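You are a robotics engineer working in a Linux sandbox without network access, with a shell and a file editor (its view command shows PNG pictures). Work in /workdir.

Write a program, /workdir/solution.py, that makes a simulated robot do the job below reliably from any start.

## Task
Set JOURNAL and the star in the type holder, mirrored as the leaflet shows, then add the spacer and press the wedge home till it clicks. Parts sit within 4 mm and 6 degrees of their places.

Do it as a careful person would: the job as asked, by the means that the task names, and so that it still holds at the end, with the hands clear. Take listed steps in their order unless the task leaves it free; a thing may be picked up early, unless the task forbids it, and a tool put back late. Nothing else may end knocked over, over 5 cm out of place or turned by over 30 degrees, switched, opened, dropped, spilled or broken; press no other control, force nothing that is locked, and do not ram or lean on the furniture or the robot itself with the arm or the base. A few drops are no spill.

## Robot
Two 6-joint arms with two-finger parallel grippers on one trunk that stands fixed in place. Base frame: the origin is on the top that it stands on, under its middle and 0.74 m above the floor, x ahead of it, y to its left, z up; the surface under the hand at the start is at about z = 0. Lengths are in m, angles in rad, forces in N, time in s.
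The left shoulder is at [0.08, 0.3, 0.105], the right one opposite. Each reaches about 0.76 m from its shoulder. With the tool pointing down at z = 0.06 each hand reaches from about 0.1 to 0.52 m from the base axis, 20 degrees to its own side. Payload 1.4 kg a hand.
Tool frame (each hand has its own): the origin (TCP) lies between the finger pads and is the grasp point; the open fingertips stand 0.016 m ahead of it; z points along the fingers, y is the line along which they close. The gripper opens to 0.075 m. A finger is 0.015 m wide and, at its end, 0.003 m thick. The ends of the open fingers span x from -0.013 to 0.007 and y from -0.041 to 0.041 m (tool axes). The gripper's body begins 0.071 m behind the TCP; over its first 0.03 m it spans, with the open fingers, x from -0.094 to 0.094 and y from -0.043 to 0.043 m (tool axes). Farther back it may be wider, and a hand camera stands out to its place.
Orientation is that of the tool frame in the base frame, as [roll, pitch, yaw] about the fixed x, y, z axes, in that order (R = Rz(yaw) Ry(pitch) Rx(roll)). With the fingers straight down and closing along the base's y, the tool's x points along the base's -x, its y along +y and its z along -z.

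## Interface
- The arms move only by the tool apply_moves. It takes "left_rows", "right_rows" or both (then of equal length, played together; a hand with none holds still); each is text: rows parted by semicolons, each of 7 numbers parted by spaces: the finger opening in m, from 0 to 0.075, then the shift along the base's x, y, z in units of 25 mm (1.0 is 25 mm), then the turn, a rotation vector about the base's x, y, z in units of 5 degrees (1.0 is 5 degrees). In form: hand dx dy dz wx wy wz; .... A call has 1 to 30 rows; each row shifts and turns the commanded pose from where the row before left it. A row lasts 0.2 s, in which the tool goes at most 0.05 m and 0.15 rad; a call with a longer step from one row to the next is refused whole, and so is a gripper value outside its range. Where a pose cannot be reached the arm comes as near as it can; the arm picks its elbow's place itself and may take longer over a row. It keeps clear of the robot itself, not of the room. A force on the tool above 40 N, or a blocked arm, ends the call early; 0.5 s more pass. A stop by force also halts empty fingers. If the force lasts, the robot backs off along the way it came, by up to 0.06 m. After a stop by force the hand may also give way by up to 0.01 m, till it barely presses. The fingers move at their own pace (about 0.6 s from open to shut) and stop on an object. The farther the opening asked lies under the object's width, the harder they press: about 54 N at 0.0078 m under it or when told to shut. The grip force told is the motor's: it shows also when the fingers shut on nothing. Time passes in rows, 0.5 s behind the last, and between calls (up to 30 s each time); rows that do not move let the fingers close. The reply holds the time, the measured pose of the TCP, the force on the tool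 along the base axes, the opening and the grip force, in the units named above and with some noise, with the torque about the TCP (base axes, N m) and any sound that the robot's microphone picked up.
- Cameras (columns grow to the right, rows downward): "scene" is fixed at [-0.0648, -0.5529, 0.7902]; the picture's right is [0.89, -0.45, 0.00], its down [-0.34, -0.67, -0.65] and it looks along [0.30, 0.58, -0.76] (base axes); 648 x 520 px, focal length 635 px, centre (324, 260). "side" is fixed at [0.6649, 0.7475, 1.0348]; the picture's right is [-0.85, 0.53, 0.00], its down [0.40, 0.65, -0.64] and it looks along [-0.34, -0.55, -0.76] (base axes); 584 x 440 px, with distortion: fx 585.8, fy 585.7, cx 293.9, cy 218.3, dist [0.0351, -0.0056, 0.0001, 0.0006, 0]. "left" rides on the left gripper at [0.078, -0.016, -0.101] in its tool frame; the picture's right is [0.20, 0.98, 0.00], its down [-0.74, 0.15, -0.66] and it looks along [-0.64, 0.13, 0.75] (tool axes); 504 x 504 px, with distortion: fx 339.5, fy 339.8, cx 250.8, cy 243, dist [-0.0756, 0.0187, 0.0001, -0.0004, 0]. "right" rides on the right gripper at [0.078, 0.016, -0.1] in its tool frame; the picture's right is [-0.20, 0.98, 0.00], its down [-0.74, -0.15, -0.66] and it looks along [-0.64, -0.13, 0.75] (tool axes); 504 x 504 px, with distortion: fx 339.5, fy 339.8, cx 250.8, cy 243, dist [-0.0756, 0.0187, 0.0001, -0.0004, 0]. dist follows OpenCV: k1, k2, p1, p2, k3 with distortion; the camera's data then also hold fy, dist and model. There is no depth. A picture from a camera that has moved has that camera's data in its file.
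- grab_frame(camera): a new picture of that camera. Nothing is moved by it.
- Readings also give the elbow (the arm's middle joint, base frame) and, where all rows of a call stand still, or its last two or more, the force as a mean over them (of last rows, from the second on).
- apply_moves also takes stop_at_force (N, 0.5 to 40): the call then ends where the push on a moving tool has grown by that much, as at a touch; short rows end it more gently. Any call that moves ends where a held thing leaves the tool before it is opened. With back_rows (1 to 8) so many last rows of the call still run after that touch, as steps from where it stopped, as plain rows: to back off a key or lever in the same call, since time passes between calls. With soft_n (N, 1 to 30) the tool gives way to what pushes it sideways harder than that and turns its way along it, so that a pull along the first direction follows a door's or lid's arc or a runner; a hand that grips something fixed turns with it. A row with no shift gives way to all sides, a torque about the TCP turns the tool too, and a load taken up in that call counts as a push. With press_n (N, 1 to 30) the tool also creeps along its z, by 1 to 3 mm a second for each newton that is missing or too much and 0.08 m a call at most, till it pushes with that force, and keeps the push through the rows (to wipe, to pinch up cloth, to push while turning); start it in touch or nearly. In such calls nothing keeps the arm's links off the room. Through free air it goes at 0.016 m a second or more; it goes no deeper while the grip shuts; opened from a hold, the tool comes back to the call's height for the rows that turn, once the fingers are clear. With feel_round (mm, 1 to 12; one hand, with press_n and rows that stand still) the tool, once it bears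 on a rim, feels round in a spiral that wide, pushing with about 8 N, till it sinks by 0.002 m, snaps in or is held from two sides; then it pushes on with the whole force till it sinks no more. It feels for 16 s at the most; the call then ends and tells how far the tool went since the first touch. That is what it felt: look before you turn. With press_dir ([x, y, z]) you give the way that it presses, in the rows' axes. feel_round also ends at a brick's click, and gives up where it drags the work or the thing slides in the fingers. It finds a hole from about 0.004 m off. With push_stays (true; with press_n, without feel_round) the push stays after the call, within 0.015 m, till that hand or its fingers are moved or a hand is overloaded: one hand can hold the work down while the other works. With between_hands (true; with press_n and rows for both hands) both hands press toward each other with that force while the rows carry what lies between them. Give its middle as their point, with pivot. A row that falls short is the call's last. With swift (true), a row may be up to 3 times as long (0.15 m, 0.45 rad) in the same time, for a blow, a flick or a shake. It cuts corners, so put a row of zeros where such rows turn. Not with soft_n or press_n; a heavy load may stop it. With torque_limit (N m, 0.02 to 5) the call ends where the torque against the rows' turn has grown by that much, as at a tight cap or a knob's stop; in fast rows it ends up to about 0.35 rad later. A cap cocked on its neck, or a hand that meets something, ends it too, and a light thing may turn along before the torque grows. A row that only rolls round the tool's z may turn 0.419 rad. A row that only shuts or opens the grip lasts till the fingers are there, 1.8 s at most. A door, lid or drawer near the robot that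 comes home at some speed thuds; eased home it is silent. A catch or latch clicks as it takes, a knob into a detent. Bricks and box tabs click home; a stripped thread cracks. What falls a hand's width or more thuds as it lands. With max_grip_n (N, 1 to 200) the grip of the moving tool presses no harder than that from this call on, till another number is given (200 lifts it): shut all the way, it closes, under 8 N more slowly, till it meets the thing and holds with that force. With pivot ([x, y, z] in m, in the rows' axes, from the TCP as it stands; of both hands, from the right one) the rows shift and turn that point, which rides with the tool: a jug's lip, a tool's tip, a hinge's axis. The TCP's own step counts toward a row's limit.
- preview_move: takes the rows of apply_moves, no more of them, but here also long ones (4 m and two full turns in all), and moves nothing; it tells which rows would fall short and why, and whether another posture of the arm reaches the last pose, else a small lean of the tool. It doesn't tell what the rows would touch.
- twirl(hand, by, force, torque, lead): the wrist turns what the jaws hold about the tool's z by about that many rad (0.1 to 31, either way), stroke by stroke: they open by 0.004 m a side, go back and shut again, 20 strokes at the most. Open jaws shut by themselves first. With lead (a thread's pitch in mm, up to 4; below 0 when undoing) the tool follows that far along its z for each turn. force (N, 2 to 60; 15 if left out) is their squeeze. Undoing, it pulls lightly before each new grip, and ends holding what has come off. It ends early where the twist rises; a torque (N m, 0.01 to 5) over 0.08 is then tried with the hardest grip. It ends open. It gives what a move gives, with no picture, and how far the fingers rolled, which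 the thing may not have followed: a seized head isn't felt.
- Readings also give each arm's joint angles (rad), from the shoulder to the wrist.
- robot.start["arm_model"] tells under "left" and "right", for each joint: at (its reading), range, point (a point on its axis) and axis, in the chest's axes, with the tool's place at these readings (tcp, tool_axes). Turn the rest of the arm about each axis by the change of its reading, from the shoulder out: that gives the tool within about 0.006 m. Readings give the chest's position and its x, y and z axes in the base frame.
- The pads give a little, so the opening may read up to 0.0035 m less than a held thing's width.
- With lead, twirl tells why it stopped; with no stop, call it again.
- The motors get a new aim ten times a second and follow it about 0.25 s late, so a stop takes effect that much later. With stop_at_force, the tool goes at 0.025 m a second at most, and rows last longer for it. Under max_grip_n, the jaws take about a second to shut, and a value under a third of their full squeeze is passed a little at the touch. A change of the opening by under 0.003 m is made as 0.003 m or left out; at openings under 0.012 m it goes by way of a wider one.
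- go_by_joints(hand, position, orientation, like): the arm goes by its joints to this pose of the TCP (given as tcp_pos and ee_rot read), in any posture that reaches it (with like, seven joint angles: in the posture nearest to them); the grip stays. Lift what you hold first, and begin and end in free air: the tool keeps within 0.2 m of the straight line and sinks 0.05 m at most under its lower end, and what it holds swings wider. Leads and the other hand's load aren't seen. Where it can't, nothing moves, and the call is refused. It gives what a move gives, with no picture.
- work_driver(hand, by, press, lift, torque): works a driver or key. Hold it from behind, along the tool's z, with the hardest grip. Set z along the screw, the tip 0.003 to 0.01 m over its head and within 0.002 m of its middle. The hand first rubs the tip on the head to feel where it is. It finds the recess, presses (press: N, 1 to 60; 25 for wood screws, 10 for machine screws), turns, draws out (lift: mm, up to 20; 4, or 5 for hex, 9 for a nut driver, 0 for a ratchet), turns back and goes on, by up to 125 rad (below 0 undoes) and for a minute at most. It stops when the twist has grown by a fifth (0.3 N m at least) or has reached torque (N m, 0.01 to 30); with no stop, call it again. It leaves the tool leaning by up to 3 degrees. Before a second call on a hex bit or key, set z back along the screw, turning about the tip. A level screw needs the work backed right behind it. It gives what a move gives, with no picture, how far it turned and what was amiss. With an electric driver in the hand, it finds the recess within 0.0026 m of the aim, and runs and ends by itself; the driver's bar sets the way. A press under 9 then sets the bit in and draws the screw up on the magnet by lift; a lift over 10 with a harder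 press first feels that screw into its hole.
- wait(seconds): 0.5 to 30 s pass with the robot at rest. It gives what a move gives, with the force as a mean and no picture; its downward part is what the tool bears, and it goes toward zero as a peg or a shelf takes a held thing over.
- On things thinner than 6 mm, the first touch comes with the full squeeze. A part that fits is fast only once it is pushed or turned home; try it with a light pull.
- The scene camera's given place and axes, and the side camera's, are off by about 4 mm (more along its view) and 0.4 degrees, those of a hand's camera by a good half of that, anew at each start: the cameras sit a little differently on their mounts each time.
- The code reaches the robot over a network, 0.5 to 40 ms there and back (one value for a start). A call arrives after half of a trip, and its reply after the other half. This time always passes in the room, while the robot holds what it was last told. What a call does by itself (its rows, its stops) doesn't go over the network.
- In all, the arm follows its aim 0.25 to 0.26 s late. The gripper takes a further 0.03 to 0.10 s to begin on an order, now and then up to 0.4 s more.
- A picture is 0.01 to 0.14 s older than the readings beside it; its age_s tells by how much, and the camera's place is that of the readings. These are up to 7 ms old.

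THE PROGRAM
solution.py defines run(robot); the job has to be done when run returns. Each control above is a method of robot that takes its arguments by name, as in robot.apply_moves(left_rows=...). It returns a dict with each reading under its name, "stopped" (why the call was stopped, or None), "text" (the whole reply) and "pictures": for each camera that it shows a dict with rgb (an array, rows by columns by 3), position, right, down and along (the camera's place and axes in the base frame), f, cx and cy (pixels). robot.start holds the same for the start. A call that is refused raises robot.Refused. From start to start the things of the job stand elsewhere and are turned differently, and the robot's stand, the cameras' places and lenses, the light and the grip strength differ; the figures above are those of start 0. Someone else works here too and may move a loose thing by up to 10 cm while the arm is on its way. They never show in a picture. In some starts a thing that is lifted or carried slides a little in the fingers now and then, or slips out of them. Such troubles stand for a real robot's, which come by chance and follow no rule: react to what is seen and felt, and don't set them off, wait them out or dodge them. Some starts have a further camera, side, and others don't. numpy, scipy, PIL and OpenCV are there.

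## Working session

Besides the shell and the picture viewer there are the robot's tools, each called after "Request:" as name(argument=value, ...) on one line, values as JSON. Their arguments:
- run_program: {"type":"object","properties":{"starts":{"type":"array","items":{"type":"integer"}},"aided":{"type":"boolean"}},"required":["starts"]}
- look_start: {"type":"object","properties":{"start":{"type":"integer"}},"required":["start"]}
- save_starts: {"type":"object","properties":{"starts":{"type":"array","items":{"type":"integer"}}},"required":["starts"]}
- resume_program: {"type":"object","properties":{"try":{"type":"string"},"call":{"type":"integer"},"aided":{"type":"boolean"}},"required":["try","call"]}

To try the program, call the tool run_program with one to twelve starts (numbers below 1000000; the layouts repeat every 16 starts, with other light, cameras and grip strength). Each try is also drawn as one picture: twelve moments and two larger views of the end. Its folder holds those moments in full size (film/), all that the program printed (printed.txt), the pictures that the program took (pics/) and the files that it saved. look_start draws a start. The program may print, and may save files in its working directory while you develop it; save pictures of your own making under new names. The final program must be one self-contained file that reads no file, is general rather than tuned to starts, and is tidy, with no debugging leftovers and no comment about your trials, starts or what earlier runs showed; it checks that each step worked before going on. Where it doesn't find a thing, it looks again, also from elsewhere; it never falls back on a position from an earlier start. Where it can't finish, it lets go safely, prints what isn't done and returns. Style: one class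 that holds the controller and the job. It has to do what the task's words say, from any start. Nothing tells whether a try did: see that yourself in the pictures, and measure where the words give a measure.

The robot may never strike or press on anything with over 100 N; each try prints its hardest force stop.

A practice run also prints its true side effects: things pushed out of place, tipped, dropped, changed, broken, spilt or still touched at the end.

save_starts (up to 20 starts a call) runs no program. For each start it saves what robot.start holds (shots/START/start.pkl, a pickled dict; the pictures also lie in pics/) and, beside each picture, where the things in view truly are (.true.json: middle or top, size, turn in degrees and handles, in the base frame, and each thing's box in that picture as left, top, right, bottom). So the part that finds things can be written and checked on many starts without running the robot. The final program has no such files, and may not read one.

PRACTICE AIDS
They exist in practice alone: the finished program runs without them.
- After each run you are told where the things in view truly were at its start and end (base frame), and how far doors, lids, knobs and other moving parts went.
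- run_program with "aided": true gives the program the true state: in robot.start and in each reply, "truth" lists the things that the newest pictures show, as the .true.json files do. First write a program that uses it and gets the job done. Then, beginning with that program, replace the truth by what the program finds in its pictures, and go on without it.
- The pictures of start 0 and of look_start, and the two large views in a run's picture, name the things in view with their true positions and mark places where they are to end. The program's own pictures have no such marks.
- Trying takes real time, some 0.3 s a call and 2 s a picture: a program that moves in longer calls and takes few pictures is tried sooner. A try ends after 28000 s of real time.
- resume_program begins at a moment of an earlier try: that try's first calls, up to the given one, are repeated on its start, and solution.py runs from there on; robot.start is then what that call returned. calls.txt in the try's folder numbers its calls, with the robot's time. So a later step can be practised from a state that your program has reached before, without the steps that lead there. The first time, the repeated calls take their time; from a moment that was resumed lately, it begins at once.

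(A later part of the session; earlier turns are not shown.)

View /workdir/tmp/a.png

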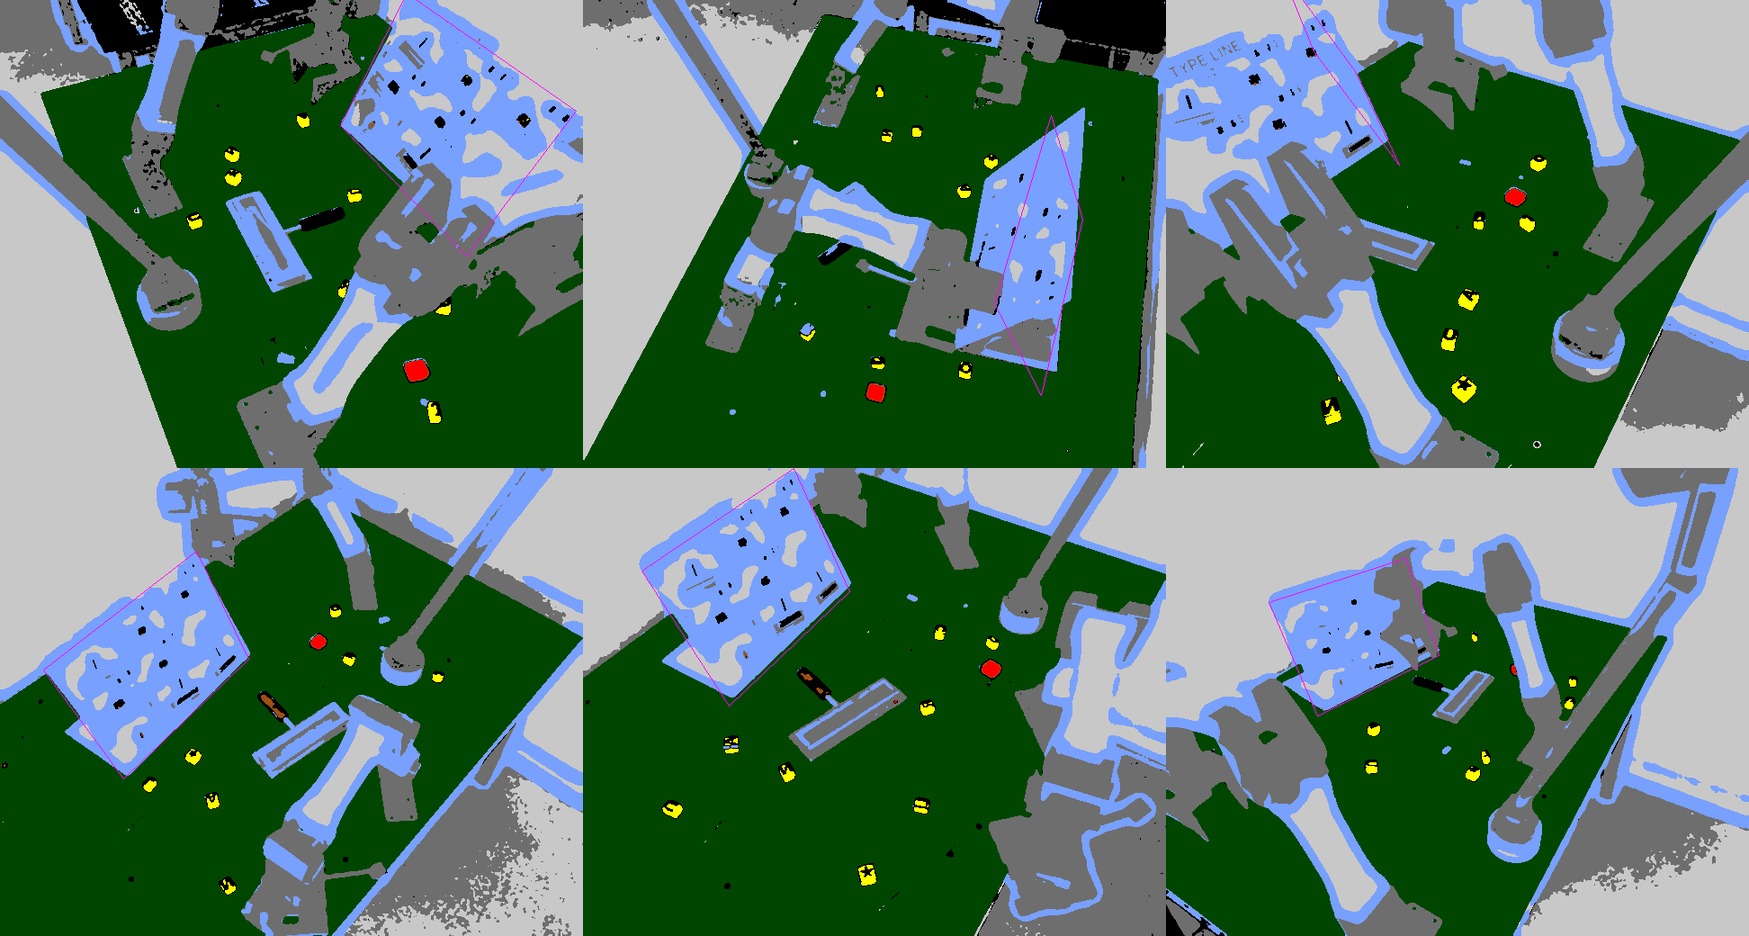

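```bash
cd /workdir && ls && cat build.py && cat src/a_head.py
```

```text
body.py
build.py
kin0.py
mont.py
pics
runs
shots
sol.py
solution.py
src
start0
t1.py
t2.py
t3.py
t4.py
t5.py
t6.py
t7.py
t8.py
tmp
vis0.py
import sys,glob
sys.path.insert(0,'/workdir/tmp')
s=''.join(open(f).read() for f in sorted(glob.glob('/workdir/src/[a-y]_*.py')))
if '@GLYPHS@' in s:
    import glyphs_mm; s=s.replace('@GLYPHS@',glyphs_mm.text())
open('/workdir/sol.py','w').write(s)
if len(sys.argv)>1:
    if sys.argv[1]!='final': s+='\n\n'+open('/workdir/src/z_debug.py').read()+'\n'+' \n'.join(sys.argv[2:])+'\n'
    open('/workdir/solution.py','w').write(s)
"""Sets JOURNAL, the star, the spacer and the wedge in the type holder.

The hand cameras fit edge models of the holder and the parts. One Kalman filter takes these fits
and learns both where the things are and how far each arm truly lies from its readings.
"""
import itertools
from types import SimpleNamespace

import cv2
import numpy as np
from scipy.spatial import ConvexHull
from scipy.spatial.transform import Rotation

MM = 1e-3
DEG = np.pi / 180
UP = np.array([0.0, 0.0, 1.0])

# The line in the leaflet's order, with each part's size (mm) along the channel, across it and up.
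# A part's frame lies in its middle and, once the part is set, parallel to the holder's frame.
SIZES = {
    "J": (14.8, 25, 23), "O": (22.2, 25, 23), "U": (20, 25, 23), "R": (19, 25, 23),
    "N": (21, 25, 23), "A": (23.8, 25, 23), "L": (16, 25, 23), "star": (25, 25, 23),
    "spacer": (13, 25, 19), "wedge": (16, 25, 30),
}
# Outlines (x y x y ... in mm) of the mirrored faces; a second outline is a hole.
GLYPHS = {
@GLYPHS@
}
WEDGE_FOOT = (5.5, 11.3, 4.0)  # half sizes of the foot and height of its chamfer, mm

# Holder frame: on the table under the channel's middle, x to the first letter, y to the handle.
FLOOR, RAIL_TOP = 14 * MM, 23 * MM
CHANNEL = (97.5 * MM, 13 * MM)  # half length and half width

# Marks for the coarse search: height, colour class, weight and a rectangle x0 x1 y0 y1, all in m.
HOLDER_MARKS = [
    (0.017, "grey", 1.0, -0.11, 0.11, -0.03, 0.03), (0.017, "mat", -2.0, -0.115, 0.115, -0.035, 0.035),
    (0.017, "brown", 1.5, -0.009, 0.009, 0.07, 0.152), (0.017, "mat", -0.5, -0.009, 0.009, 0.04, 0.152),
    (0.017, "mat", 0.4, -0.12, 0.12, -0.06, -0.042), (0.017, "mat", 0.2, -0.12, -0.02, 0.042, 0.06),
    (0.017, "mat", 0.2, 0.02, 0.12, 0.042, 0.06), (0.017, "mat", 0.25, 0.122, 0.14, -0.035, 0.035),
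    (0.017, "mat", 0.25, -0.14, -0.122, -0.035, 0.035),
]
# Leaflet frame: under the middle of its lower edge, y to where its board leans.
LEAFLET_SIZE, LEAFLET_LEAN = (0.42, 0.297), 26 * DEG
LEAFLET_MARKS = [(0.0, "mat", 1.0, -0.21, 0.21, -0.025, -0.005)] + [
    (z, colour, weight, x0, x1, z * np.tan(LEAFLET_LEAN) - 0.005, z * np.tan(LEAFLET_LEAN) + 0.005)
    for z in (0.015, 0.06, 0.12, 0.18, 0.25)
    for colour, weight, x0, x1 in (
        ("paper", 0.3, -0.205, 0.205), ("mat", -1.0, -0.205, 0.205), ("print", 0.3, -0.18, 0.18),
        ("mat", 0.15, -0.24, -0.215), ("mat", 0.15, 0.215, 0.24))
]

# Corners of the finger on the tool's +y side (mm), with y counted from its pad.
FINGER_BACK = [(7, 0, 16.3), (-4, 0, 16.3), (-45, 0, -36)]
FINGER_OUTSIDE = [(7, 2.5, 16.3), (8, 7, -12), (8, 22, -48), (6, 26, -66)]


# ---------------------------------------------------------------------------------------- geometry

def turn(axis, angle):
    """Rotation matrices about the x (0), y (1) or z (2) axis; the angle may be an array."""
    angle = np.asarray(angle, float)
    i, j = (axis + 1) % 3, (axis + 2) % 3
    matrix = np.zeros(angle.shape + (3, 3))
    matrix[..., axis, axis] = 1
    matrix[..., i, i] = matrix[..., j, j] = np.cos(angle)
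    matrix[..., j, i] = np.sin(angle)
    matrix[..., i, j] = -np.sin(angle)
    return matrix


def pose(rotation=np.eye(3), position=(0, 0, 0)):
    rotation, position = np.asarray(rotation, float), np.asarray(position, float)
    matrix = np.zeros(np.broadcast_shapes(rotation.shape[:-2], position.shape[:-1]) + (4, 4))
    matrix[..., :3, :3], matrix[..., :3, 3], matrix[..., 3, 3] = rotation, position, 1
    return matrix


def shift(x=0.0, y=0.0, z=0.0):
    return pose(position=(x, y, z))


def inverse(matrix):
    return np.linalg.inv(matrix)


def carry(matrix, points):
    """Points moved by a pose."""
    return np.asarray(points) @ matrix[:3, :3].T + matrix[:3, 3]


def twist(vector):
    """The pose of a shift and a rotation vector."""
    return pose(cv2.Rodrigues(np.array(vector[3:], float))[0], vector[:3])


def untwist(matrix):
    return np.r_[matrix[:3, 3], Rotation.from_matrix(matrix[:3, :3]).as_rotvec()]


def nudged(matrix, vector):
    """A pose shifted, and turned about its own origin, along the axes of its parent frame."""
    return pose(twist(vector)[:3, :3] @ matrix[:3, :3], matrix[:3, 3] + vector[:3])


def difference(goal, start):
    """The vector by which start has to be nudged to become goal."""
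    return np.r_[goal[:3, 3] - start[:3, 3], untwist(pose(goal[:3, :3] @ start[:3, :3].T))[3:]]


def spread(x, y, z, about_x, about_y, about_z):
    """Standard deviations of a pose, from mm and degrees."""
    return np.array([x * MM, y * MM, z * MM, about_x * DEG, about_y * DEG, about_z * DEG])


def pointing(heading, lean=0.0):
    """The tool turned down with its camera looking along heading, the fingers leaning that way."""
    return turn(2, heading) @ turn(1, np.pi - np.asarray(lean))


def corners(half, middle=(0, 0, 0)):
    return np.array(list(itertools.product((-1, 1), repeat=3))) * half + middle


def box_distance(points, frame, half):
    outside = np.abs(carry(inverse(frame), points)) - half
    return np.linalg.norm(np.maximum(outside, 0), axis=-1) + np.minimum(outside.max(-1), 0)


def faces_of(points):
    return np.unique(ConvexHull(points).equations.round(7), axis=0)


def hidden(points, eye, faces):
    """Whether a convex solid lies between the points and the eye."""
    height = points @ faces[:, :3].T + faces[:, 3] + 0.2 * MM
    rate = (eye - points) @ faces[:, :3].T
    crossing = -height / np.where(np.abs(rate) < 1e-12, 1e-12, rate)
    return np.where(rate < 0, crossing, 0).max(1).clip(0) < np.where(rate >= 0, crossing, 1).min(1)


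# ------------------------------------------------------------------------------------------ models

def edge_model(segments, spacing):
    """Points along segments (start, end, whether its left side is the bright one)."""
    points, directions, bright = [], [], []
    for start, end, flag in segments:
        step = np.subtract(end, start)
        length = np.linalg.norm(step)
        count = max(1, int(length / spacing))
        for share in (np.arange(count) + 0.5) / count:
            points.append(start + share * step)
            directions.append(step / length)
            bright.append(flag)
    return SimpleNamespace(points=np.array(points), directions=np.array(directions), bright=np.array(bright))


def glyph_outlines(name):
    return [np.array(text.split(), float).reshape(-1, 2) * MM for text in GLYPHS.get(name, ())]


def part_model(name):
    half = np.array(SIZES[name]) * MM / 2
    levels = [(half[0], half[1], -half[2]), (half[0], half[1], half[2])]
    if name == "wedge":
        foot = np.array(WEDGE_FOOT) * MM
        levels[:1] = [(foot[0], foot[1], -half[2]), (half[0], half[1], foot[2] - half[2])]
    rings = np.array(levels)[:, None] * [(1, 1, 1), (-1, 1, 1), (-1, -1, 1), (1, -1, 1)]
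    segments = [(ring[i - 1], ring[i], False) for ring in rings for i in range(4)]
    segments += [(low, high, False) for a, b in zip(rings, rings[1:]) for low, high in zip(a, b)]
    for outline in glyph_outlines(name):
        ring = np.c_[outline, np.full(len(outline), half[2])]
        segments += [(ring[i - 1], ring[i], True) for i in range(len(ring))]
    model = edge_model(segments, 1.6 * MM)
    model.half, model.hull = half, rings.reshape(-1, 3)
    model.solids = [faces_of(model.hull)]
    return model


def holder_model():
    (length, width), floor, top = np.array(CHANNEL) / MM, FLOOR / MM, RAIL_TOP / MM
    lines = []
    for side in (1, -1):
        for x, y, z in ((116.6, 36.8, floor - 0.5), (109.3, 25.1, top), (109.3, 25.1, floor), (length, width, floor)):
            lines += [((-x, side * y, z), (x, side * y, z)), ((side * x, -y, z), (side * x, y, z))]
        lines += [((-109, side * (width + 1), top), (109, side * (width + 1), top)),
                  ((-length, side * width, top - 1), (length, side * width, top - 1)),
                  ((side * length, -width, top), (side * length, width, top)),
                  ((95.5, -31 + side * 4.3, floor), (81, -31, floor))]
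    lines += [((x, -26.7, floor), (x, -35.3, floor)) for x in (32.4, 74.6, 95.5)]
    model = edge_model([(np.array(a) * MM, np.array(b) * MM, False) for a, b in lines], 3 * MM)
    blocks = [((116.6, 36.8, floor / 2 - 0.3), (0, 0, floor / 2)), ((9.5, 43, 9.5), (0, 112, 11))]
    model.solids = [faces_of(corners(half, middle) * MM) for half, middle in blocks]
    for side in (1, -1):
        profile = ((width, 0), (width, top - 1), (width + 1, top), (25.1, top), (25.1, 0))
        model.solids.append(faces_of(np.array([(x, side * y, z) for x in (-109.3, 109.3) for y, z in profile]) * MM))
        stop = corners(((109.3 - length) / 2, width, top / 2), (side * (109.3 + length) / 2, 0, top / 2))
        model.solids.append(faces_of(stop * MM))
    return model


def with_handle(model, eye):
    """The holder's edge model with the outline of its round handle as seen from the eye."""
    axis = np.array([0, 0, 11 * MM])
    toward = (eye - axis) * [1, 0, 1]
    distance = np.linalg.norm(toward)
    toward /= distance
    segments = []
    for side, (radius, near, far) in itertools.product((1, -1), ((11, 72, 152), (4.7, 42, 62))):
        sine = radius * MM / distance
        rim = axis + radius * MM * (toward * sine + side * np.sqrt(1 - sine ** 2) * toward[::-1] * [1, 0, -1])
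        segments.append((rim + [0, near * MM, 0], rim + [0, far * MM, 0], False))
    handle = edge_model(segments, 3 * MM)
    return SimpleNamespace(**{key: np.concatenate([getattr(model, key), value]) for key, value in vars(handle).items()})


def finger_line(line, side, opening):
    return (np.array(line) * MM + [0, opening / 2, 0]) * [1, side, 1]


def glyph_picture(name, pixel):
    """The face of a letter as a small picture, with y growing along the rows."""
    fine = pixel / 8
    size = (np.array(SIZES[name][:2]) * MM - 1.6 * MM) // pixel
    picture = np.zeros((int(size[1]) * 8, int(size[0]) * 8), np.uint8)
    cv2.fillPoly(picture, [np.int32(np.round(line / fine + size * 4 - 0.5)) for line in glyph_outlines(name)], 255)
    return cv2.GaussianBlur(cv2.resize(picture, np.int32(size), interpolation=cv2.INTER_AREA).astype("f4"), (0, 0), 0.6)


def restings():
    """The 24 ways in which a block's axes can lie along the axes of another frame."""
    return Rotation.create_group("O").as_matrix().round()


# ---------------------------------------------------------------------------------------- pictures

def project(picture, points):
    """Pixels of points given in the camera's frame."""
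    depth = np.maximum(points[..., 2], 1e-3)
    x, y = points[..., 0] / depth, points[..., 1] / depth
    k1, k2, p1, p2, k3 = picture.get("dist", np.zeros(5))
    square = np.minimum(x * x + y * y, 2.0)
    scale = 1 + square * (k1 + square * (k2 + square * k3))
    u = x * scale + 2 * p1 * x * y + p2 * (square + 2 * x * x)
    v = y * scale + p1 * (square + 2 * y * y) + 2 * p2 * x * y
    return np.stack([picture["cx"] + picture["f"] * u, picture["cy"] + picture.get("fy", picture["f"]) * v], -1)


def ray(picture, pixel):
    """The unit ray through a pixel in the camera's frame."""
    lens = np.array([[picture["f"], 0, picture["cx"]], [0, picture.get("fy", picture["f"]), picture["cy"]], [0, 0, 1]])
    flat = cv2.undistortPoints(np.array([[pixel]], float), lens, np.array(picture.get("dist", np.zeros(5)), float))
    direction = np.r_[flat[0, 0], 1]
    return direction / np.linalg.norm(direction)


def camera_of(picture):
    left, _, right = np.linalg.svd(np.array([picture[axis] for axis in ("right", "down", "along")]).T)
    return pose(left @ right, picture["position"])


def sample(image, pixels):
    """The image at these pixels, and zero beyond its border."""
    grid = np.float32(pixels.clip(-1e4, 1e4))
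    if grid.ndim == 2:
        return cv2.remap(image, grid[None], None, cv2.INTER_LINEAR)[0]
    return cv2.remap(image, grid, None, cv2.INTER_LINEAR)


def colour_classes(rgb, usable):
    """Masks of the colours that matter, told by how they differ from the green of the table."""
    smooth = cv2.GaussianBlur(np.float32(rgb), (0, 0), 1.0)
    logs = np.log(smooth + 3)
    red, blue, light = logs[..., 0] - logs[..., 1], logs[..., 2] - logs[..., 1], logs[..., 1]
    green = usable & (red < -0.15) & (blue < -0.03) & (blue > -0.5)
    if green.sum() < 500:
        green = usable
    red, blue, light = (layer - np.median(layer[green]) for layer in (red, blue, light))
    neutral = (red > 0.2) & (red < 0.8) & (blue > -0.1)
    rough = cv2.blur(np.abs(light - cv2.GaussianBlur(light, (0, 0), 3)), (15, 15))
    classes = {
        "mat": (np.abs(red) < 0.2) & (np.abs(blue) < 0.25),
        "grey": neutral & (blue > 0.05),
        "paper": neutral & (light > 0.15),
        "print": neutral & (light > -0.2) & (rough > 0.035),
        "brown": (red > 0.65) & (blue < 0.1) & (blue > -0.7),
        "brass": (blue < -0.42) & (red - blue > 0.6) & (red < 1.1),
        "red": (red > 0.95) & (blue > -0.15),
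    }
    return {name: np.float32(mask & usable) for name, mask in classes.items()}


def edge_steps(image, pixels, normals, bright, reach, keep):
    """Offsets and strengths of the clearest colour steps along the normals through the pixels."""
    across = np.arange(-reach - 2.5, reach + 2.51, 0.5)
    tangents = normals[:, ::-1] * [1, -1]
    lines = pixels[:, None] + normals[:, None] * across[:, None]
    profile = np.mean([sample(image, lines + tangents[:, None] * along) for along in (-1.5, 0, 1.5)], 0)
    slope = (2 * (profile[:, 3:-1] - profile[:, 1:-3]) + profile[:, 4:] - profile[:, :-4]) / 4
    size = np.where(bright[:, None], slope.mean(-1).clip(0), np.sqrt((slope ** 2).mean(-1)))
    before, at, after = size[:, :-2], size[:, 1:-1], size[:, 2:]
    level = profile[:, 3:-3].mean(-1) + 0.2 * image[::8, ::8].mean()
    peaks = np.where((at > before) & (at >= after), at / level, 0)
    offsets = across[3:-3] + 0.25 * (before - after) / np.minimum(before - 2 * at + after, -1e-6)
    best = np.argsort(-peaks, 1)[:, :keep]
    strength = np.take_along_axis(peaks, best, 1) ** 2
    return np.take_along_axis(offsets, best, 1), strength / (strength + 0.05 ** 2)


def align(jacobian, offsets, strengths, guess, prior, prior_mean, widths):
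    """The pose step that lays model points on colour steps, with softly chosen, narrowing matches."""
    for width in widths:
        weights = strengths * np.exp(-0.5 * ((offsets - (jacobian @ guess)[:, None]) / width) ** 2)
        total = weights.sum(1)
        aims = (weights * offsets).sum(1) / np.maximum(total, 1e-12)
        trust = 0.3 * total / (total + 0.15) / width ** 2
        information, pull = jacobian.T @ (jacobian * trust[:, None]), jacobian.T @ (trust * aims)
        guess = np.linalg.solve(information + prior, pull + prior @ prior_mean)
    match = (strengths * np.exp(-0.5 * (offsets - (jacobian @ guess)[:, None]) ** 2)).max(1)
    return SimpleNamespace(step=guess, information=information, pull=pull, score=match.mean())


def fit_edges(view, model, guess, covariance, solids=(), tries=6):
    """Fits an edge model near a guess of its pose in the camera's frame.

    Solids that may hide it come as pairs of a pose in the camera's frame and their faces.
    The result holds the pose, how well it matches, and what the picture alone says with its covariance.
    """
    random = np.random.default_rng(0)
    prior, place, result = np.linalg.inv(covariance), guess, None
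    for stage in range(3):
        points = carry(place, model.points)
        pixels = project(view.picture, points)
        along = project(view.picture, carry(place, model.points + model.directions * MM)) - pixels
        inside = (points[:, 2] > 0.03) & (np.hypot(points[:, 0], points[:, 1]) < 1.3 * points[:, 2])
        shown = np.ones(len(points), bool)
        for frame, faces in solids:
            frame = inverse(place if frame is None else frame)
            shown &= ~hidden(carry(frame, points), frame[:3, 3], faces)
        seen = shown & inside & (sample(view.free, pixels) > 0.99)
        if seen.sum() < 20:
            return None
        pixels, own = pixels[seen], model.points[seen]
        normals = along[seen, ::-1] * [1, -1] / np.linalg.norm(along[seen], axis=1, keepdims=True).clip(1e-9)
        jacobian = np.stack([((project(view.picture, carry(place @ twist(step), own)) - pixels) * normals).sum(1)
                             for step in np.eye(6) * 1e-5], 1) / 1e-5
        doubt = np.sqrt(np.mean(np.sum(jacobian @ covariance * jacobian, 1)))
        reach = (int(np.clip(2.5 * doubt + 3, 5, 36)), 6 if doubt > 4 else 4, 3)[stage]
        offsets, strengths = edge_steps(view.image, pixels, normals, model.bright[seen], reach, 4 + reach // 7)
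        widths = np.geomspace(max(reach / 4.5, 1), 0.8 if stage == 2 else 1.1, 5 + reach // 6)
        starts = [np.zeros(6)]
        if reach > 4:
            scatter = np.linalg.cholesky(np.linalg.inv(prior + jacobian.T @ jacobian / len(own) * (5 / reach) ** 2))
            starts += [scatter @ random.normal(size=6) for _ in range(tries if stage == 0 else tries // 4)]
        home = -untwist(inverse(guess) @ place)
        result = max((align(jacobian, offsets, strengths, start, prior, home, widths) for start in starts),
                     key=lambda fit: fit.score - 0.001 * (fit.step - home) @ prior @ (fit.step - home))
        anchor, place = place, place @ twist(result.step)
    loose = np.diag(spread(30, 30, 30, 20, 20, 20) ** -2.0)
    result.covariance = np.linalg.inv(result.information + loose)
    result.measured = anchor @ twist(result.covariance @ (result.pull + loose @ result.step))
    result.pose, result.count, result.share = place, len(own), seen.sum() / shown.sum()
    return result


def coarse_search(views, marks, pixel=0.005):
    """The level pose on the table at which the marks agree best with the views' colours, and its score."""
    xs, ys = np.arange(-0.35, 1.05, pixel), np.arange(-1.0, 1.0, pixel)
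    maps = {}
    for height in {mark[0] for mark in marks}:
        grid = np.stack([*np.meshgrid(xs, ys), np.full((len(ys), len(xs)), height)], -1)
        pixels = [project(view.picture, carry(inverse(view.camera), grid)) for view in views]
        cover = sum(sample(view.free, at) for view, at in zip(views, pixels)).clip(1)
        for colour in {mark[1] for mark in marks if mark[0] == height}:
            maps[height, colour] = sum(sample(view.colours[colour], at) for view, at in zip(views, pixels)) / cover
    radius = int(np.abs([mark[3:] for mark in marks]).max() * 1.3 / pixel)
    offsets = np.stack(np.meshgrid(*[np.arange(-radius, radius + 1) * pixel] * 2), -1)
    within = np.hypot(*np.meshgrid(xs, ys)) < 0.9

    def best_at(heading):
        x, y = np.moveaxis(offsets @ turn(2, heading)[:2, :2], -1, 0)
        kernels = {key: np.zeros(x.shape, "f4") for key in maps}
        for height, colour, weight, x0, x1, y0, y1 in marks:
            area = (x >= x0) & (x <= x1) & (y >= y0) & (y <= y1)
            kernels[height, colour] += area * np.float32(weight / area.sum())
        score = within * sum(cv2.filter2D(maps[key], -1, kernels[key], borderType=cv2.BORDER_CONSTANT) for key in maps)
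        row, column = np.unravel_index(score.argmax(), score.shape)
        return score.max(), heading, xs[column], ys[row]

    rough = max(best_at(heading) for heading in np.arange(0, 360, 10) * DEG)
    score, heading, x, y = max(best_at(rough[1] + offset) for offset in np.arange(-6, 7, 2) * DEG)
    return pose(turn(2, heading), (x, y, 0)), score
```

```bash
cd /workdir && cat kin0.py && cat mont.py && cat t3.py && cat t8.py && cat tmp/glyphs_mm.py
```

```text
import numpy as np, pickle, time
from scipy.spatial.transform import Rotation as Rot
def rz(a): c,s=np.cos(a),np.sin(a); return np.array([[c,-s,0],[s,c,0],[0,0,1.]])
def ry(a): c,s=np.cos(a),np.sin(a); return np.array([[c,0,s],[0,1,0],[-s,0,c]])
def rx(a): c,s=np.cos(a),np.sin(a); return np.array([[1,0,0],[0,c,-s],[0,s,c]])
def T(R,p):
    M=np.eye(4);M[:3,:3]=R;M[:3,3]=p;return M
def down(yaw,lean=0.0): return rz(yaw)@ry(np.pi-lean)
class Kin:
    def __init__(s,start,h):
        m=start['arm_model'][h]; ix=[0,1,3,4,5,6]
        q=np.array(m['at'])[ix]; P=np.array(m['point'])[ix]+[0,0,start['chest position'][2]]; A=np.array(m['axis'])[ix]
        s.lim=np.array(m['range'])[ix]; s.sg=np.sign(A[0,2])
        s.base=P[0]*[1,1,0]
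        loc=(P-s.base)@rz(s.sg*q[0])
        s.sh=loc[1,[0,2]]
        s.l1=np.linalg.norm(loc[2]-loc[1]); d=loc[3]-loc[2]; s.l2=np.linalg.norm(d); s.bend=q[1]+q[2]-np.arctan2(d[0],d[2])
        s.l3=(ry(q[1]+q[2]+q[3]).T@(loc[4]-loc[3]))[2]
        s.off=np.zeros(3); M=s.fk(q)
        s.off=M[:3,:3].T@(np.array(m['tcp'])+[0,0,start['chest position'][2]]-M[:3,3])
    def fk(s,q):
        a,b,c=q[1],q[1]+q[2]-s.bend,q[1]+q[2]+q[3]
        w=s.sh+s.l1*np.array([np.sin(a),np.cos(a)])+s.l2*np.array([np.sin(b),np.cos(b)])+s.l3*np.array([np.sin(c),np.cos(c)])
        R0=rz(s.sg*q[0]); R=R0@ry(c)@rx(s.sg*(q[4]-np.pi/2))@rz(s.sg*q[5])
        return T(R,s.base+R0@[w[0],0,w[1]]+R@s.off)
    def ik(s,M):
        R=M[:3,:3]; w=M[:3,3]-R@s.off-s.base
        az=np.arctan2(w[1],w[0]); L=rz(az).T@R
        c=np.arctan2(L[0,2],L[2,2])%(2*np.pi); t=-np.arcsin(L[1,2]); K=(ry(c)@rx(t)).T@L
        roll=np.arctan2(K[1,0],K[0,0])
        d=np.array([np.hypot(w[0],w[1]),w[2]])-s.sh-s.l3*np.array([np.sin(c),np.cos(c)])
        n=np.linalg.norm(d); ce=(n*n-s.l1**2-s.l2**2)/(2*s.l1*s.l2)
        if abs(ce)>1: return None
        e=np.arccos(ce); a=np.arctan2(d[0],d[1])-np.arctan2(s.l2*np.sin(e),s.l1+s.l2*ce)
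        return np.array([s.sg*az,a,e+s.bend,c-a-e-s.bend,np.pi/2+s.sg*t,s.sg*roll])
    def margin(s,q): return -1 if q is None else min((q-s.lim[:,0]).min(),(s.lim[:,1]-q).min())
def meas(r,h): return T(Rot.from_euler('xyz',r[h+'_ee_rot']).as_matrix(),r[h+'_tcp_pos'])
def joints(r,h): return np.array(r[h+'_joint angles'])[[0,1,3,4,5,6]]
class Bot:
    def __init__(s,robot):
        s.robot=robot; s.r=robot.start; s.k={h:Kin(s.r,h) for h in('left','right')}
        s.cmd={h:meas(s.r,h) for h in s.k}; s.log=[]; s.g={h:0.075 for h in s.k}
    def play(s,h,poses,verbose=False,**k):
        for i in range(0,len(poses),30):
            rows=[]
            for M in poses[i:i+30]:
                C=s.cmd[h]; d=M[:3,3]-C[:3,3]; w=Rot.from_matrix(M[:3,:3]@C[:3,:3].T).as_rotvec()
                rows.append(' '.join('%.5f'%v for v in [s.g[h],*(d/0.025),*(w/np.radians(5))])); s.cmd[h]=M
            s.r=r=s.robot.apply_moves(**{h+'_rows':';'.join(rows)},**k)
            extra=[l for l in r['text'].split('\n') if not l.startswith(('left_','right_','chest','time')) and 'allow a turn' not in l]
            if verbose or extra or r['stopped']:
                Mm=meas(r,h); print(h,'t',r['time'],'at',Mm[:3,3].round(4),'err',((Mm[:3,3]-M[:3,3])*1e3).round(1),np.degrees(Rot.from_matrix(Mm[:3,:3]@M[:3,:3].T).as_rotvec()).round(2),'F',r[h+'_force'],'g',r[h+'_grip_width'],r[h+'_finger_force'],r['stopped'],extra)
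            if r['stopped'] or 'out of reach' in r['text']: s.cmd[h]=meas(r,h); break
        return r
    def goj(s,h,M,**kw):
        k=s.k[h]; q0=k.ik(s.cmd[h]); q1=k.ik(M)
        if k.margin(q1)<0.01: print('unreachable',M[:3,3],q1); return None
        n=1
        while True:
            P=[k.fk(q0+(q1-q0)*i/n) for i in range(n+1)]
            if all(np.linalg.norm(a[:3,3]-b[:3,3])<0.04 and Rot.from_matrix(a[:3,:3].T@b[:3,:3]).magnitude()<0.14 for a,b in zip(P,P[1:])): break
            n+=1
        return s.play(h,P[1:]+[P[-1]],**kw)
    def gol(s,h,M,step=0.02,hold=1,**kw):
        C=s.cmd[h]; d=M[:3,3]-C[:3,3]; w=Rot.from_matrix(M[:3,:3]@C[:3,:3].T).as_rotvec()
        n=int(max(1,np.ceil(np.linalg.norm(d)/step),np.ceil(np.linalg.norm(w)/0.12)))
        return s.play(h,[T(Rot.from_rotvec(w*i/n).as_matrix()@C[:3,:3],C[:3,3]+d*i/n) for i in range(1,n+1)]+[M]*hold,**kw)
    def pic(s,c,tag=''):
        r=s.robot.grab_frame(camera=c)
        s.log.append(dict(cam=c,pic=r['pictures'][c],read={k:v for k,v in s.r.items() if k not in('pictures','text')},cmd=dict(s.cmd),truth=r.get('truth'),tag=tag))
        return r['pictures'][c]
    def save(s): pickle.dump(s.log,open('log.pkl','wb'))
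import sys
from PIL import Image, ImageDraw
def mont(files,out,cols=3,scale=1.0):
    ims=[Image.open(f).convert('RGB') if isinstance(f,str) else Image.fromarray(f) for f in files]
    ims=[im.resize((int(im.width*scale),int(im.height*scale)),Image.LANCZOS) for im in ims]
    w=max(i.width for i in ims);h=max(i.height for i in ims)
    W=Image.new('RGB',(w*cols,h*((len(ims)+cols-1)//cols)))
    for k,im in enumerate(ims):
        W.paste(im,(w*(k%cols),h*(k//cols)))
        if isinstance(files[k],str): ImageDraw.Draw(W).text((w*(k%cols)+3,h*(k//cols)+3),files[k].split('/')[-1],fill=(255,255,0))
    W.save(out)
if __name__=='__main__':
    mont(sys.argv[4:],sys.argv[1],int(sys.argv[2]),float(sys.argv[3]))
from vis0 import *
from scipy.optimize import least_squares
out=pickle.load(open('tmp/fits.pkl','rb')); Ls={st:pickle.load(open(f'runs/006_start{st}/log.pkl','rb')) for st in(0,8,15)}
def grav(k,q):
    a,b,c=q[1],q[1]+q[2]-k.bend,q[1]+q[2]+q[3]; t=k.sg*(q[4]-np.pi/2); M=k.fk(q)
    R0=rz(k.sg*q[0]); z=R0.T@M[:3,2]; x=R0.T@M[:3,0]
    h=0.8*(0.07*z+0.01*x)
    t4=0.074*np.sin(c)*1.1+h[0]; t3=t4+0.252*np.sin(b)*1.9; t2=t3+0.264*np.sin(a)*2.9
    ax5=ry(c)@[k.sg,0,0]; t5=np.cross(h,[0,0,-1])@ax5; t6=np.cross(h,[0,0,-1])@z*k.sg
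    return 9.81*np.array([0,t2,t3,t4,t5,t6])
import sys
for st in(0,8,15):
  S=pickle.load(open(f'shots/{st}/start.pkl','rb'))
  for h in('right','left'):
    k=Kin(S,h); L=Ls[st]; I=[i for i,l in enumerate(L) if l['cam']==h and l['tag']=='cal']; H0=holder_truth(L[1])
    E=[inv(meas(L[i]['read'],h))@campose(L[i]['pic']) for i in I]; E0=np.mean(E,0); u,_,v=np.linalg.svd(E0[:3,:3]); E0[:3,:3]=u@v
    Q=[k.ik(campose(L[i]['pic'])@inv(E0)) for i in I]; prev=[joints(L[i-1]['read'],h) for i in I]
    sg=[np.clip((q-p)/0.02,-1,1) for q,p in zip(Q,prev)]; tq=[grav(k,q) for q in Q]
    Lc=[np.linalg.cholesky(inv(inv(out[st,i]['H'])*16+np.diag([2e-4]*3+[1e-3]*3)**2)).T for i in I]
    for name,mask in (('off',[1,0,0,0,0]),('off+grav',[1,1,0,0,0]),('+back',[1,1,1,0,0]),('+gain',[1,1,1,1,0]),('+base',[1,1,1,0,1])):
        def errs(x):
            H=H0@tw(np.r_[x[:2],0,0,0,x[2]]); r=[]
            for n,i in enumerate(I):
                q=Q[n]+x[9:15]+mask[1]*x[15:21]*tq[n]+mask[2]*x[21:27]*sg[n]+mask[3]*x[27:33]*(Q[n]-np.mean(Q,0))
                C=tw(mask[4]*x[33:39])@k.fk(q)@E0@tw(x[3:9]); r.append(untw(inv(out[st,i]['X'])@inv(C)@H))
            return np.array(r)
        sd=np.r_[.0004,.0004,.006,[.003]*3,[.006]*3,[.06]*6,[.03]*6,[.01]*6,[.05]*6,[.005]*3,[.02]*3]
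        s=least_squares(lambda x:np.r_[np.concatenate([Lc[n]@e for n,e in enumerate(errs(x))]),x/sd],np.zeros(39),x_scale=sd,loss='soft_l1',f_scale=2)
        e=errs(s.x)*[1e3,1e3,1e3,57.3,57.3,57.3]; x=s.x
        print(st,h,name,round(s.cost),'rms',np.sqrt((e**2).mean(0)))
        if name=='+back': print('     off',np.degrees(x[9:15]),'grav',np.degrees(x[15:21]),'back',np.degrees(x[21:27]),'cam',x[3:6]*1e3,np.degrees(x[6:9]))
from sol import *
import pickle,json,time,glob
from mont import mont
np.set_printoptions(suppress=True,precision=3,linewidth=200)
ims=[]
for st in [0,1,2,3,4,5,6,7,8,9,10,11,12,13,15]:
    S=pickle.load(open(f'shots/{st}/start.pkl','rb')); p=S['pictures']['scene']; free=np.ones(p['rgb'].shape[:2],bool)
    v=SimpleNamespace(picture=p,camera=camera_of(p),free=np.float32(free),colours=colour_classes(p['rgb'],free))
    tr={t['name']:t for f in glob.glob(f'shots/{st}/pics/*.true.json') for t in json.load(open(f))['things']}
    t0=time.time(); o=[st]
    for n,m,off,px in(('type holder',HOLDER_MARKS,-.059,.005),('leaflet',LEAFLET_MARKS,-.0965,.01)):
        M,sc=coarse_search([v],m,px)
        if n in tr:
            t=tr[n]; Tt=pose(turn(2,t['yaw']*DEG),np.array(t['centre'])*[1,1,0])@shift(y=off); d=untwist(inverse(Tt)@M); o+=[n,round(float(sc),2),(d[:2]*1e3).round(),round(d[5]/DEG)]
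        else: o+=[n,round(float(sc),2),M[:2,3]]
    print(*o,round(time.time()-t0,1))
    if st in(0,4,5,9,10,11):
        im=np.zeros(p['rgb'].shape,np.uint8)
        for c,col in(('mat',(0,70,0)),('grey',(110,110,110)),('paper',(200,200,200)),('print',(120,160,255)),('brown',(160,80,20)),('brass',(255,255,0)),('red',(255,0,0))): im[v.colours[c]>0]=col
        s,c=np.sin(LEAFLET_LEAN),np.cos(LEAFLET_LEAN); P=np.array([[-.21,0,0],[.21,0,0],[.21,.297*s,.297*c],[-.21,.297*s,.297*c]])
        cv2.polylines(im,[np.int32(project(p,carry(inverse(v.camera)@M,P)))],True,(255,0,255)); ims.append(im)
mont(ims,'tmp/a.png',3,.9)
import numpy as np
def ell(a,b,n,p=2.3,t0=0,t1=360,cx=0,cy=0,end=False):
    t=np.radians(np.linspace(t0,t1,n,endpoint=end)); f=lambda v:np.sign(v)*abs(v)**(2/p)
    return [(cx+a*f(np.cos(u)),cy+b*f(np.sin(u))) for u in t]
G={
'J':[[(-5.4,10),(-5.4,-5),(-4.5,-8),(-2.7,-9.6),(0,-10.2),(2.6,-9.7),(4.6,-8),(5.6,-4.6),(2.1,-3.9),(1.4,-6.1),(0,-6.8),(-1.4,-6.3),(-1.9,-4.8),(-1.9,6.5),(1.2,6.5),(1.2,10)]],
'O':[ell(9.6,9.9,16,2.2),ell(5.4,6.5,12,2.2)],
'U':[[(-8.3,9.9),(-8.3,-2.7),(-7.6,-5.8),(-5.9,-8.1),(-3.4,-9.4),(0,-9.9),(3.4,-9.4),(5.9,-8.1),(7.6,-5.8),(8.3,-2.7),(8.3,9.9),(4.1,9.9),(4.1,-3),(3,-5.6),(0,-6.6),(-3,-5.6),(-4.1,-3),(-4.1,9.9)]],
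'R':[[(7.4,9.9),(-1.3,9.9),(-4.6,9.1),(-6.7,7),(-7.4,4),(-6.5,0.6),(-3.9,-1.6),(-7.9,-9.9),(-3.9,-9.9),(-0.3,-2.4),(3.7,-2.4),(3.7,-9.9),(7.4,-9.9)],[(3.7,6.5),(-1.2,6.5),(-3.1,5.7),(-3.8,3.8),(-3.1,1.7),(-1.2,0.9),(3.7,0.9)]],
'N':[[(-8.9,9.9),(-8.9,-9.9),(-3.7,-9.9),(4.9,4.8),(4.9,-9.9),(8.9,-9.9),(8.9,9.9),(3.7,9.9),(-4.9,-4.8),(-4.9,9.9)]],
'A':[[(-2.5,9.9),(-10.2,-9.9),(-5.7,-9.9),(-3.9,-4.9),(3.9,-4.9),(5.7,-9.9),(10.2,-9.9),(2.5,9.9)],[(0,6.4),(2.9,-1.7),(-2.9,-1.7)]],
'L':[[(6.7,9.9),(2.7,9.9),(2.7,-6.4),(-6.6,-6.4),(-6.6,-9.9),(6.7,-9.9)]],
'star':[[((4.5 if i%2 else 11.1)*-np.sin(i*np.pi/5),(4.5 if i%2 else 11.1)*np.cos(i*np.pi/5)-0.2) for i in range(10)]]}
ADJ={n:(0.96,0.96,0,0) for n in G}
try: ADJ.update(eval(open('/workdir/tmp/adj.txt').read()))
except FileNotFoundError: pass
import textwrap
def text():
    out=[]
    for n,ls in G.items():
        parts=[]
        for i,l in enumerate(ls):
            l=np.array(l)*ADJ[n][:2]+ADJ[n][2:]; a=np.sum(l[:,0]*np.roll(l[:,1],-1)-l[:,1]*np.roll(l[:,0],-1))
            if (a>0)!=(i==0): l=l[::-1]
            s=' '.join('%g'%(round(v,1)+0.0) for v in l.ravel()); w=textwrap.wrap(s,98,break_on_hyphens=False)
            parts.append(('\n'+' '*(len(n)+9)).join('"%s%s"'%(x,' ' if k<len(w)-1 else '') for k,x in enumerate(w)))
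        out.append('    "%s": ['%n+(',\n'+' '*(len(n)+9)).join(parts)+'],')
    return '\n'.join(out)
```

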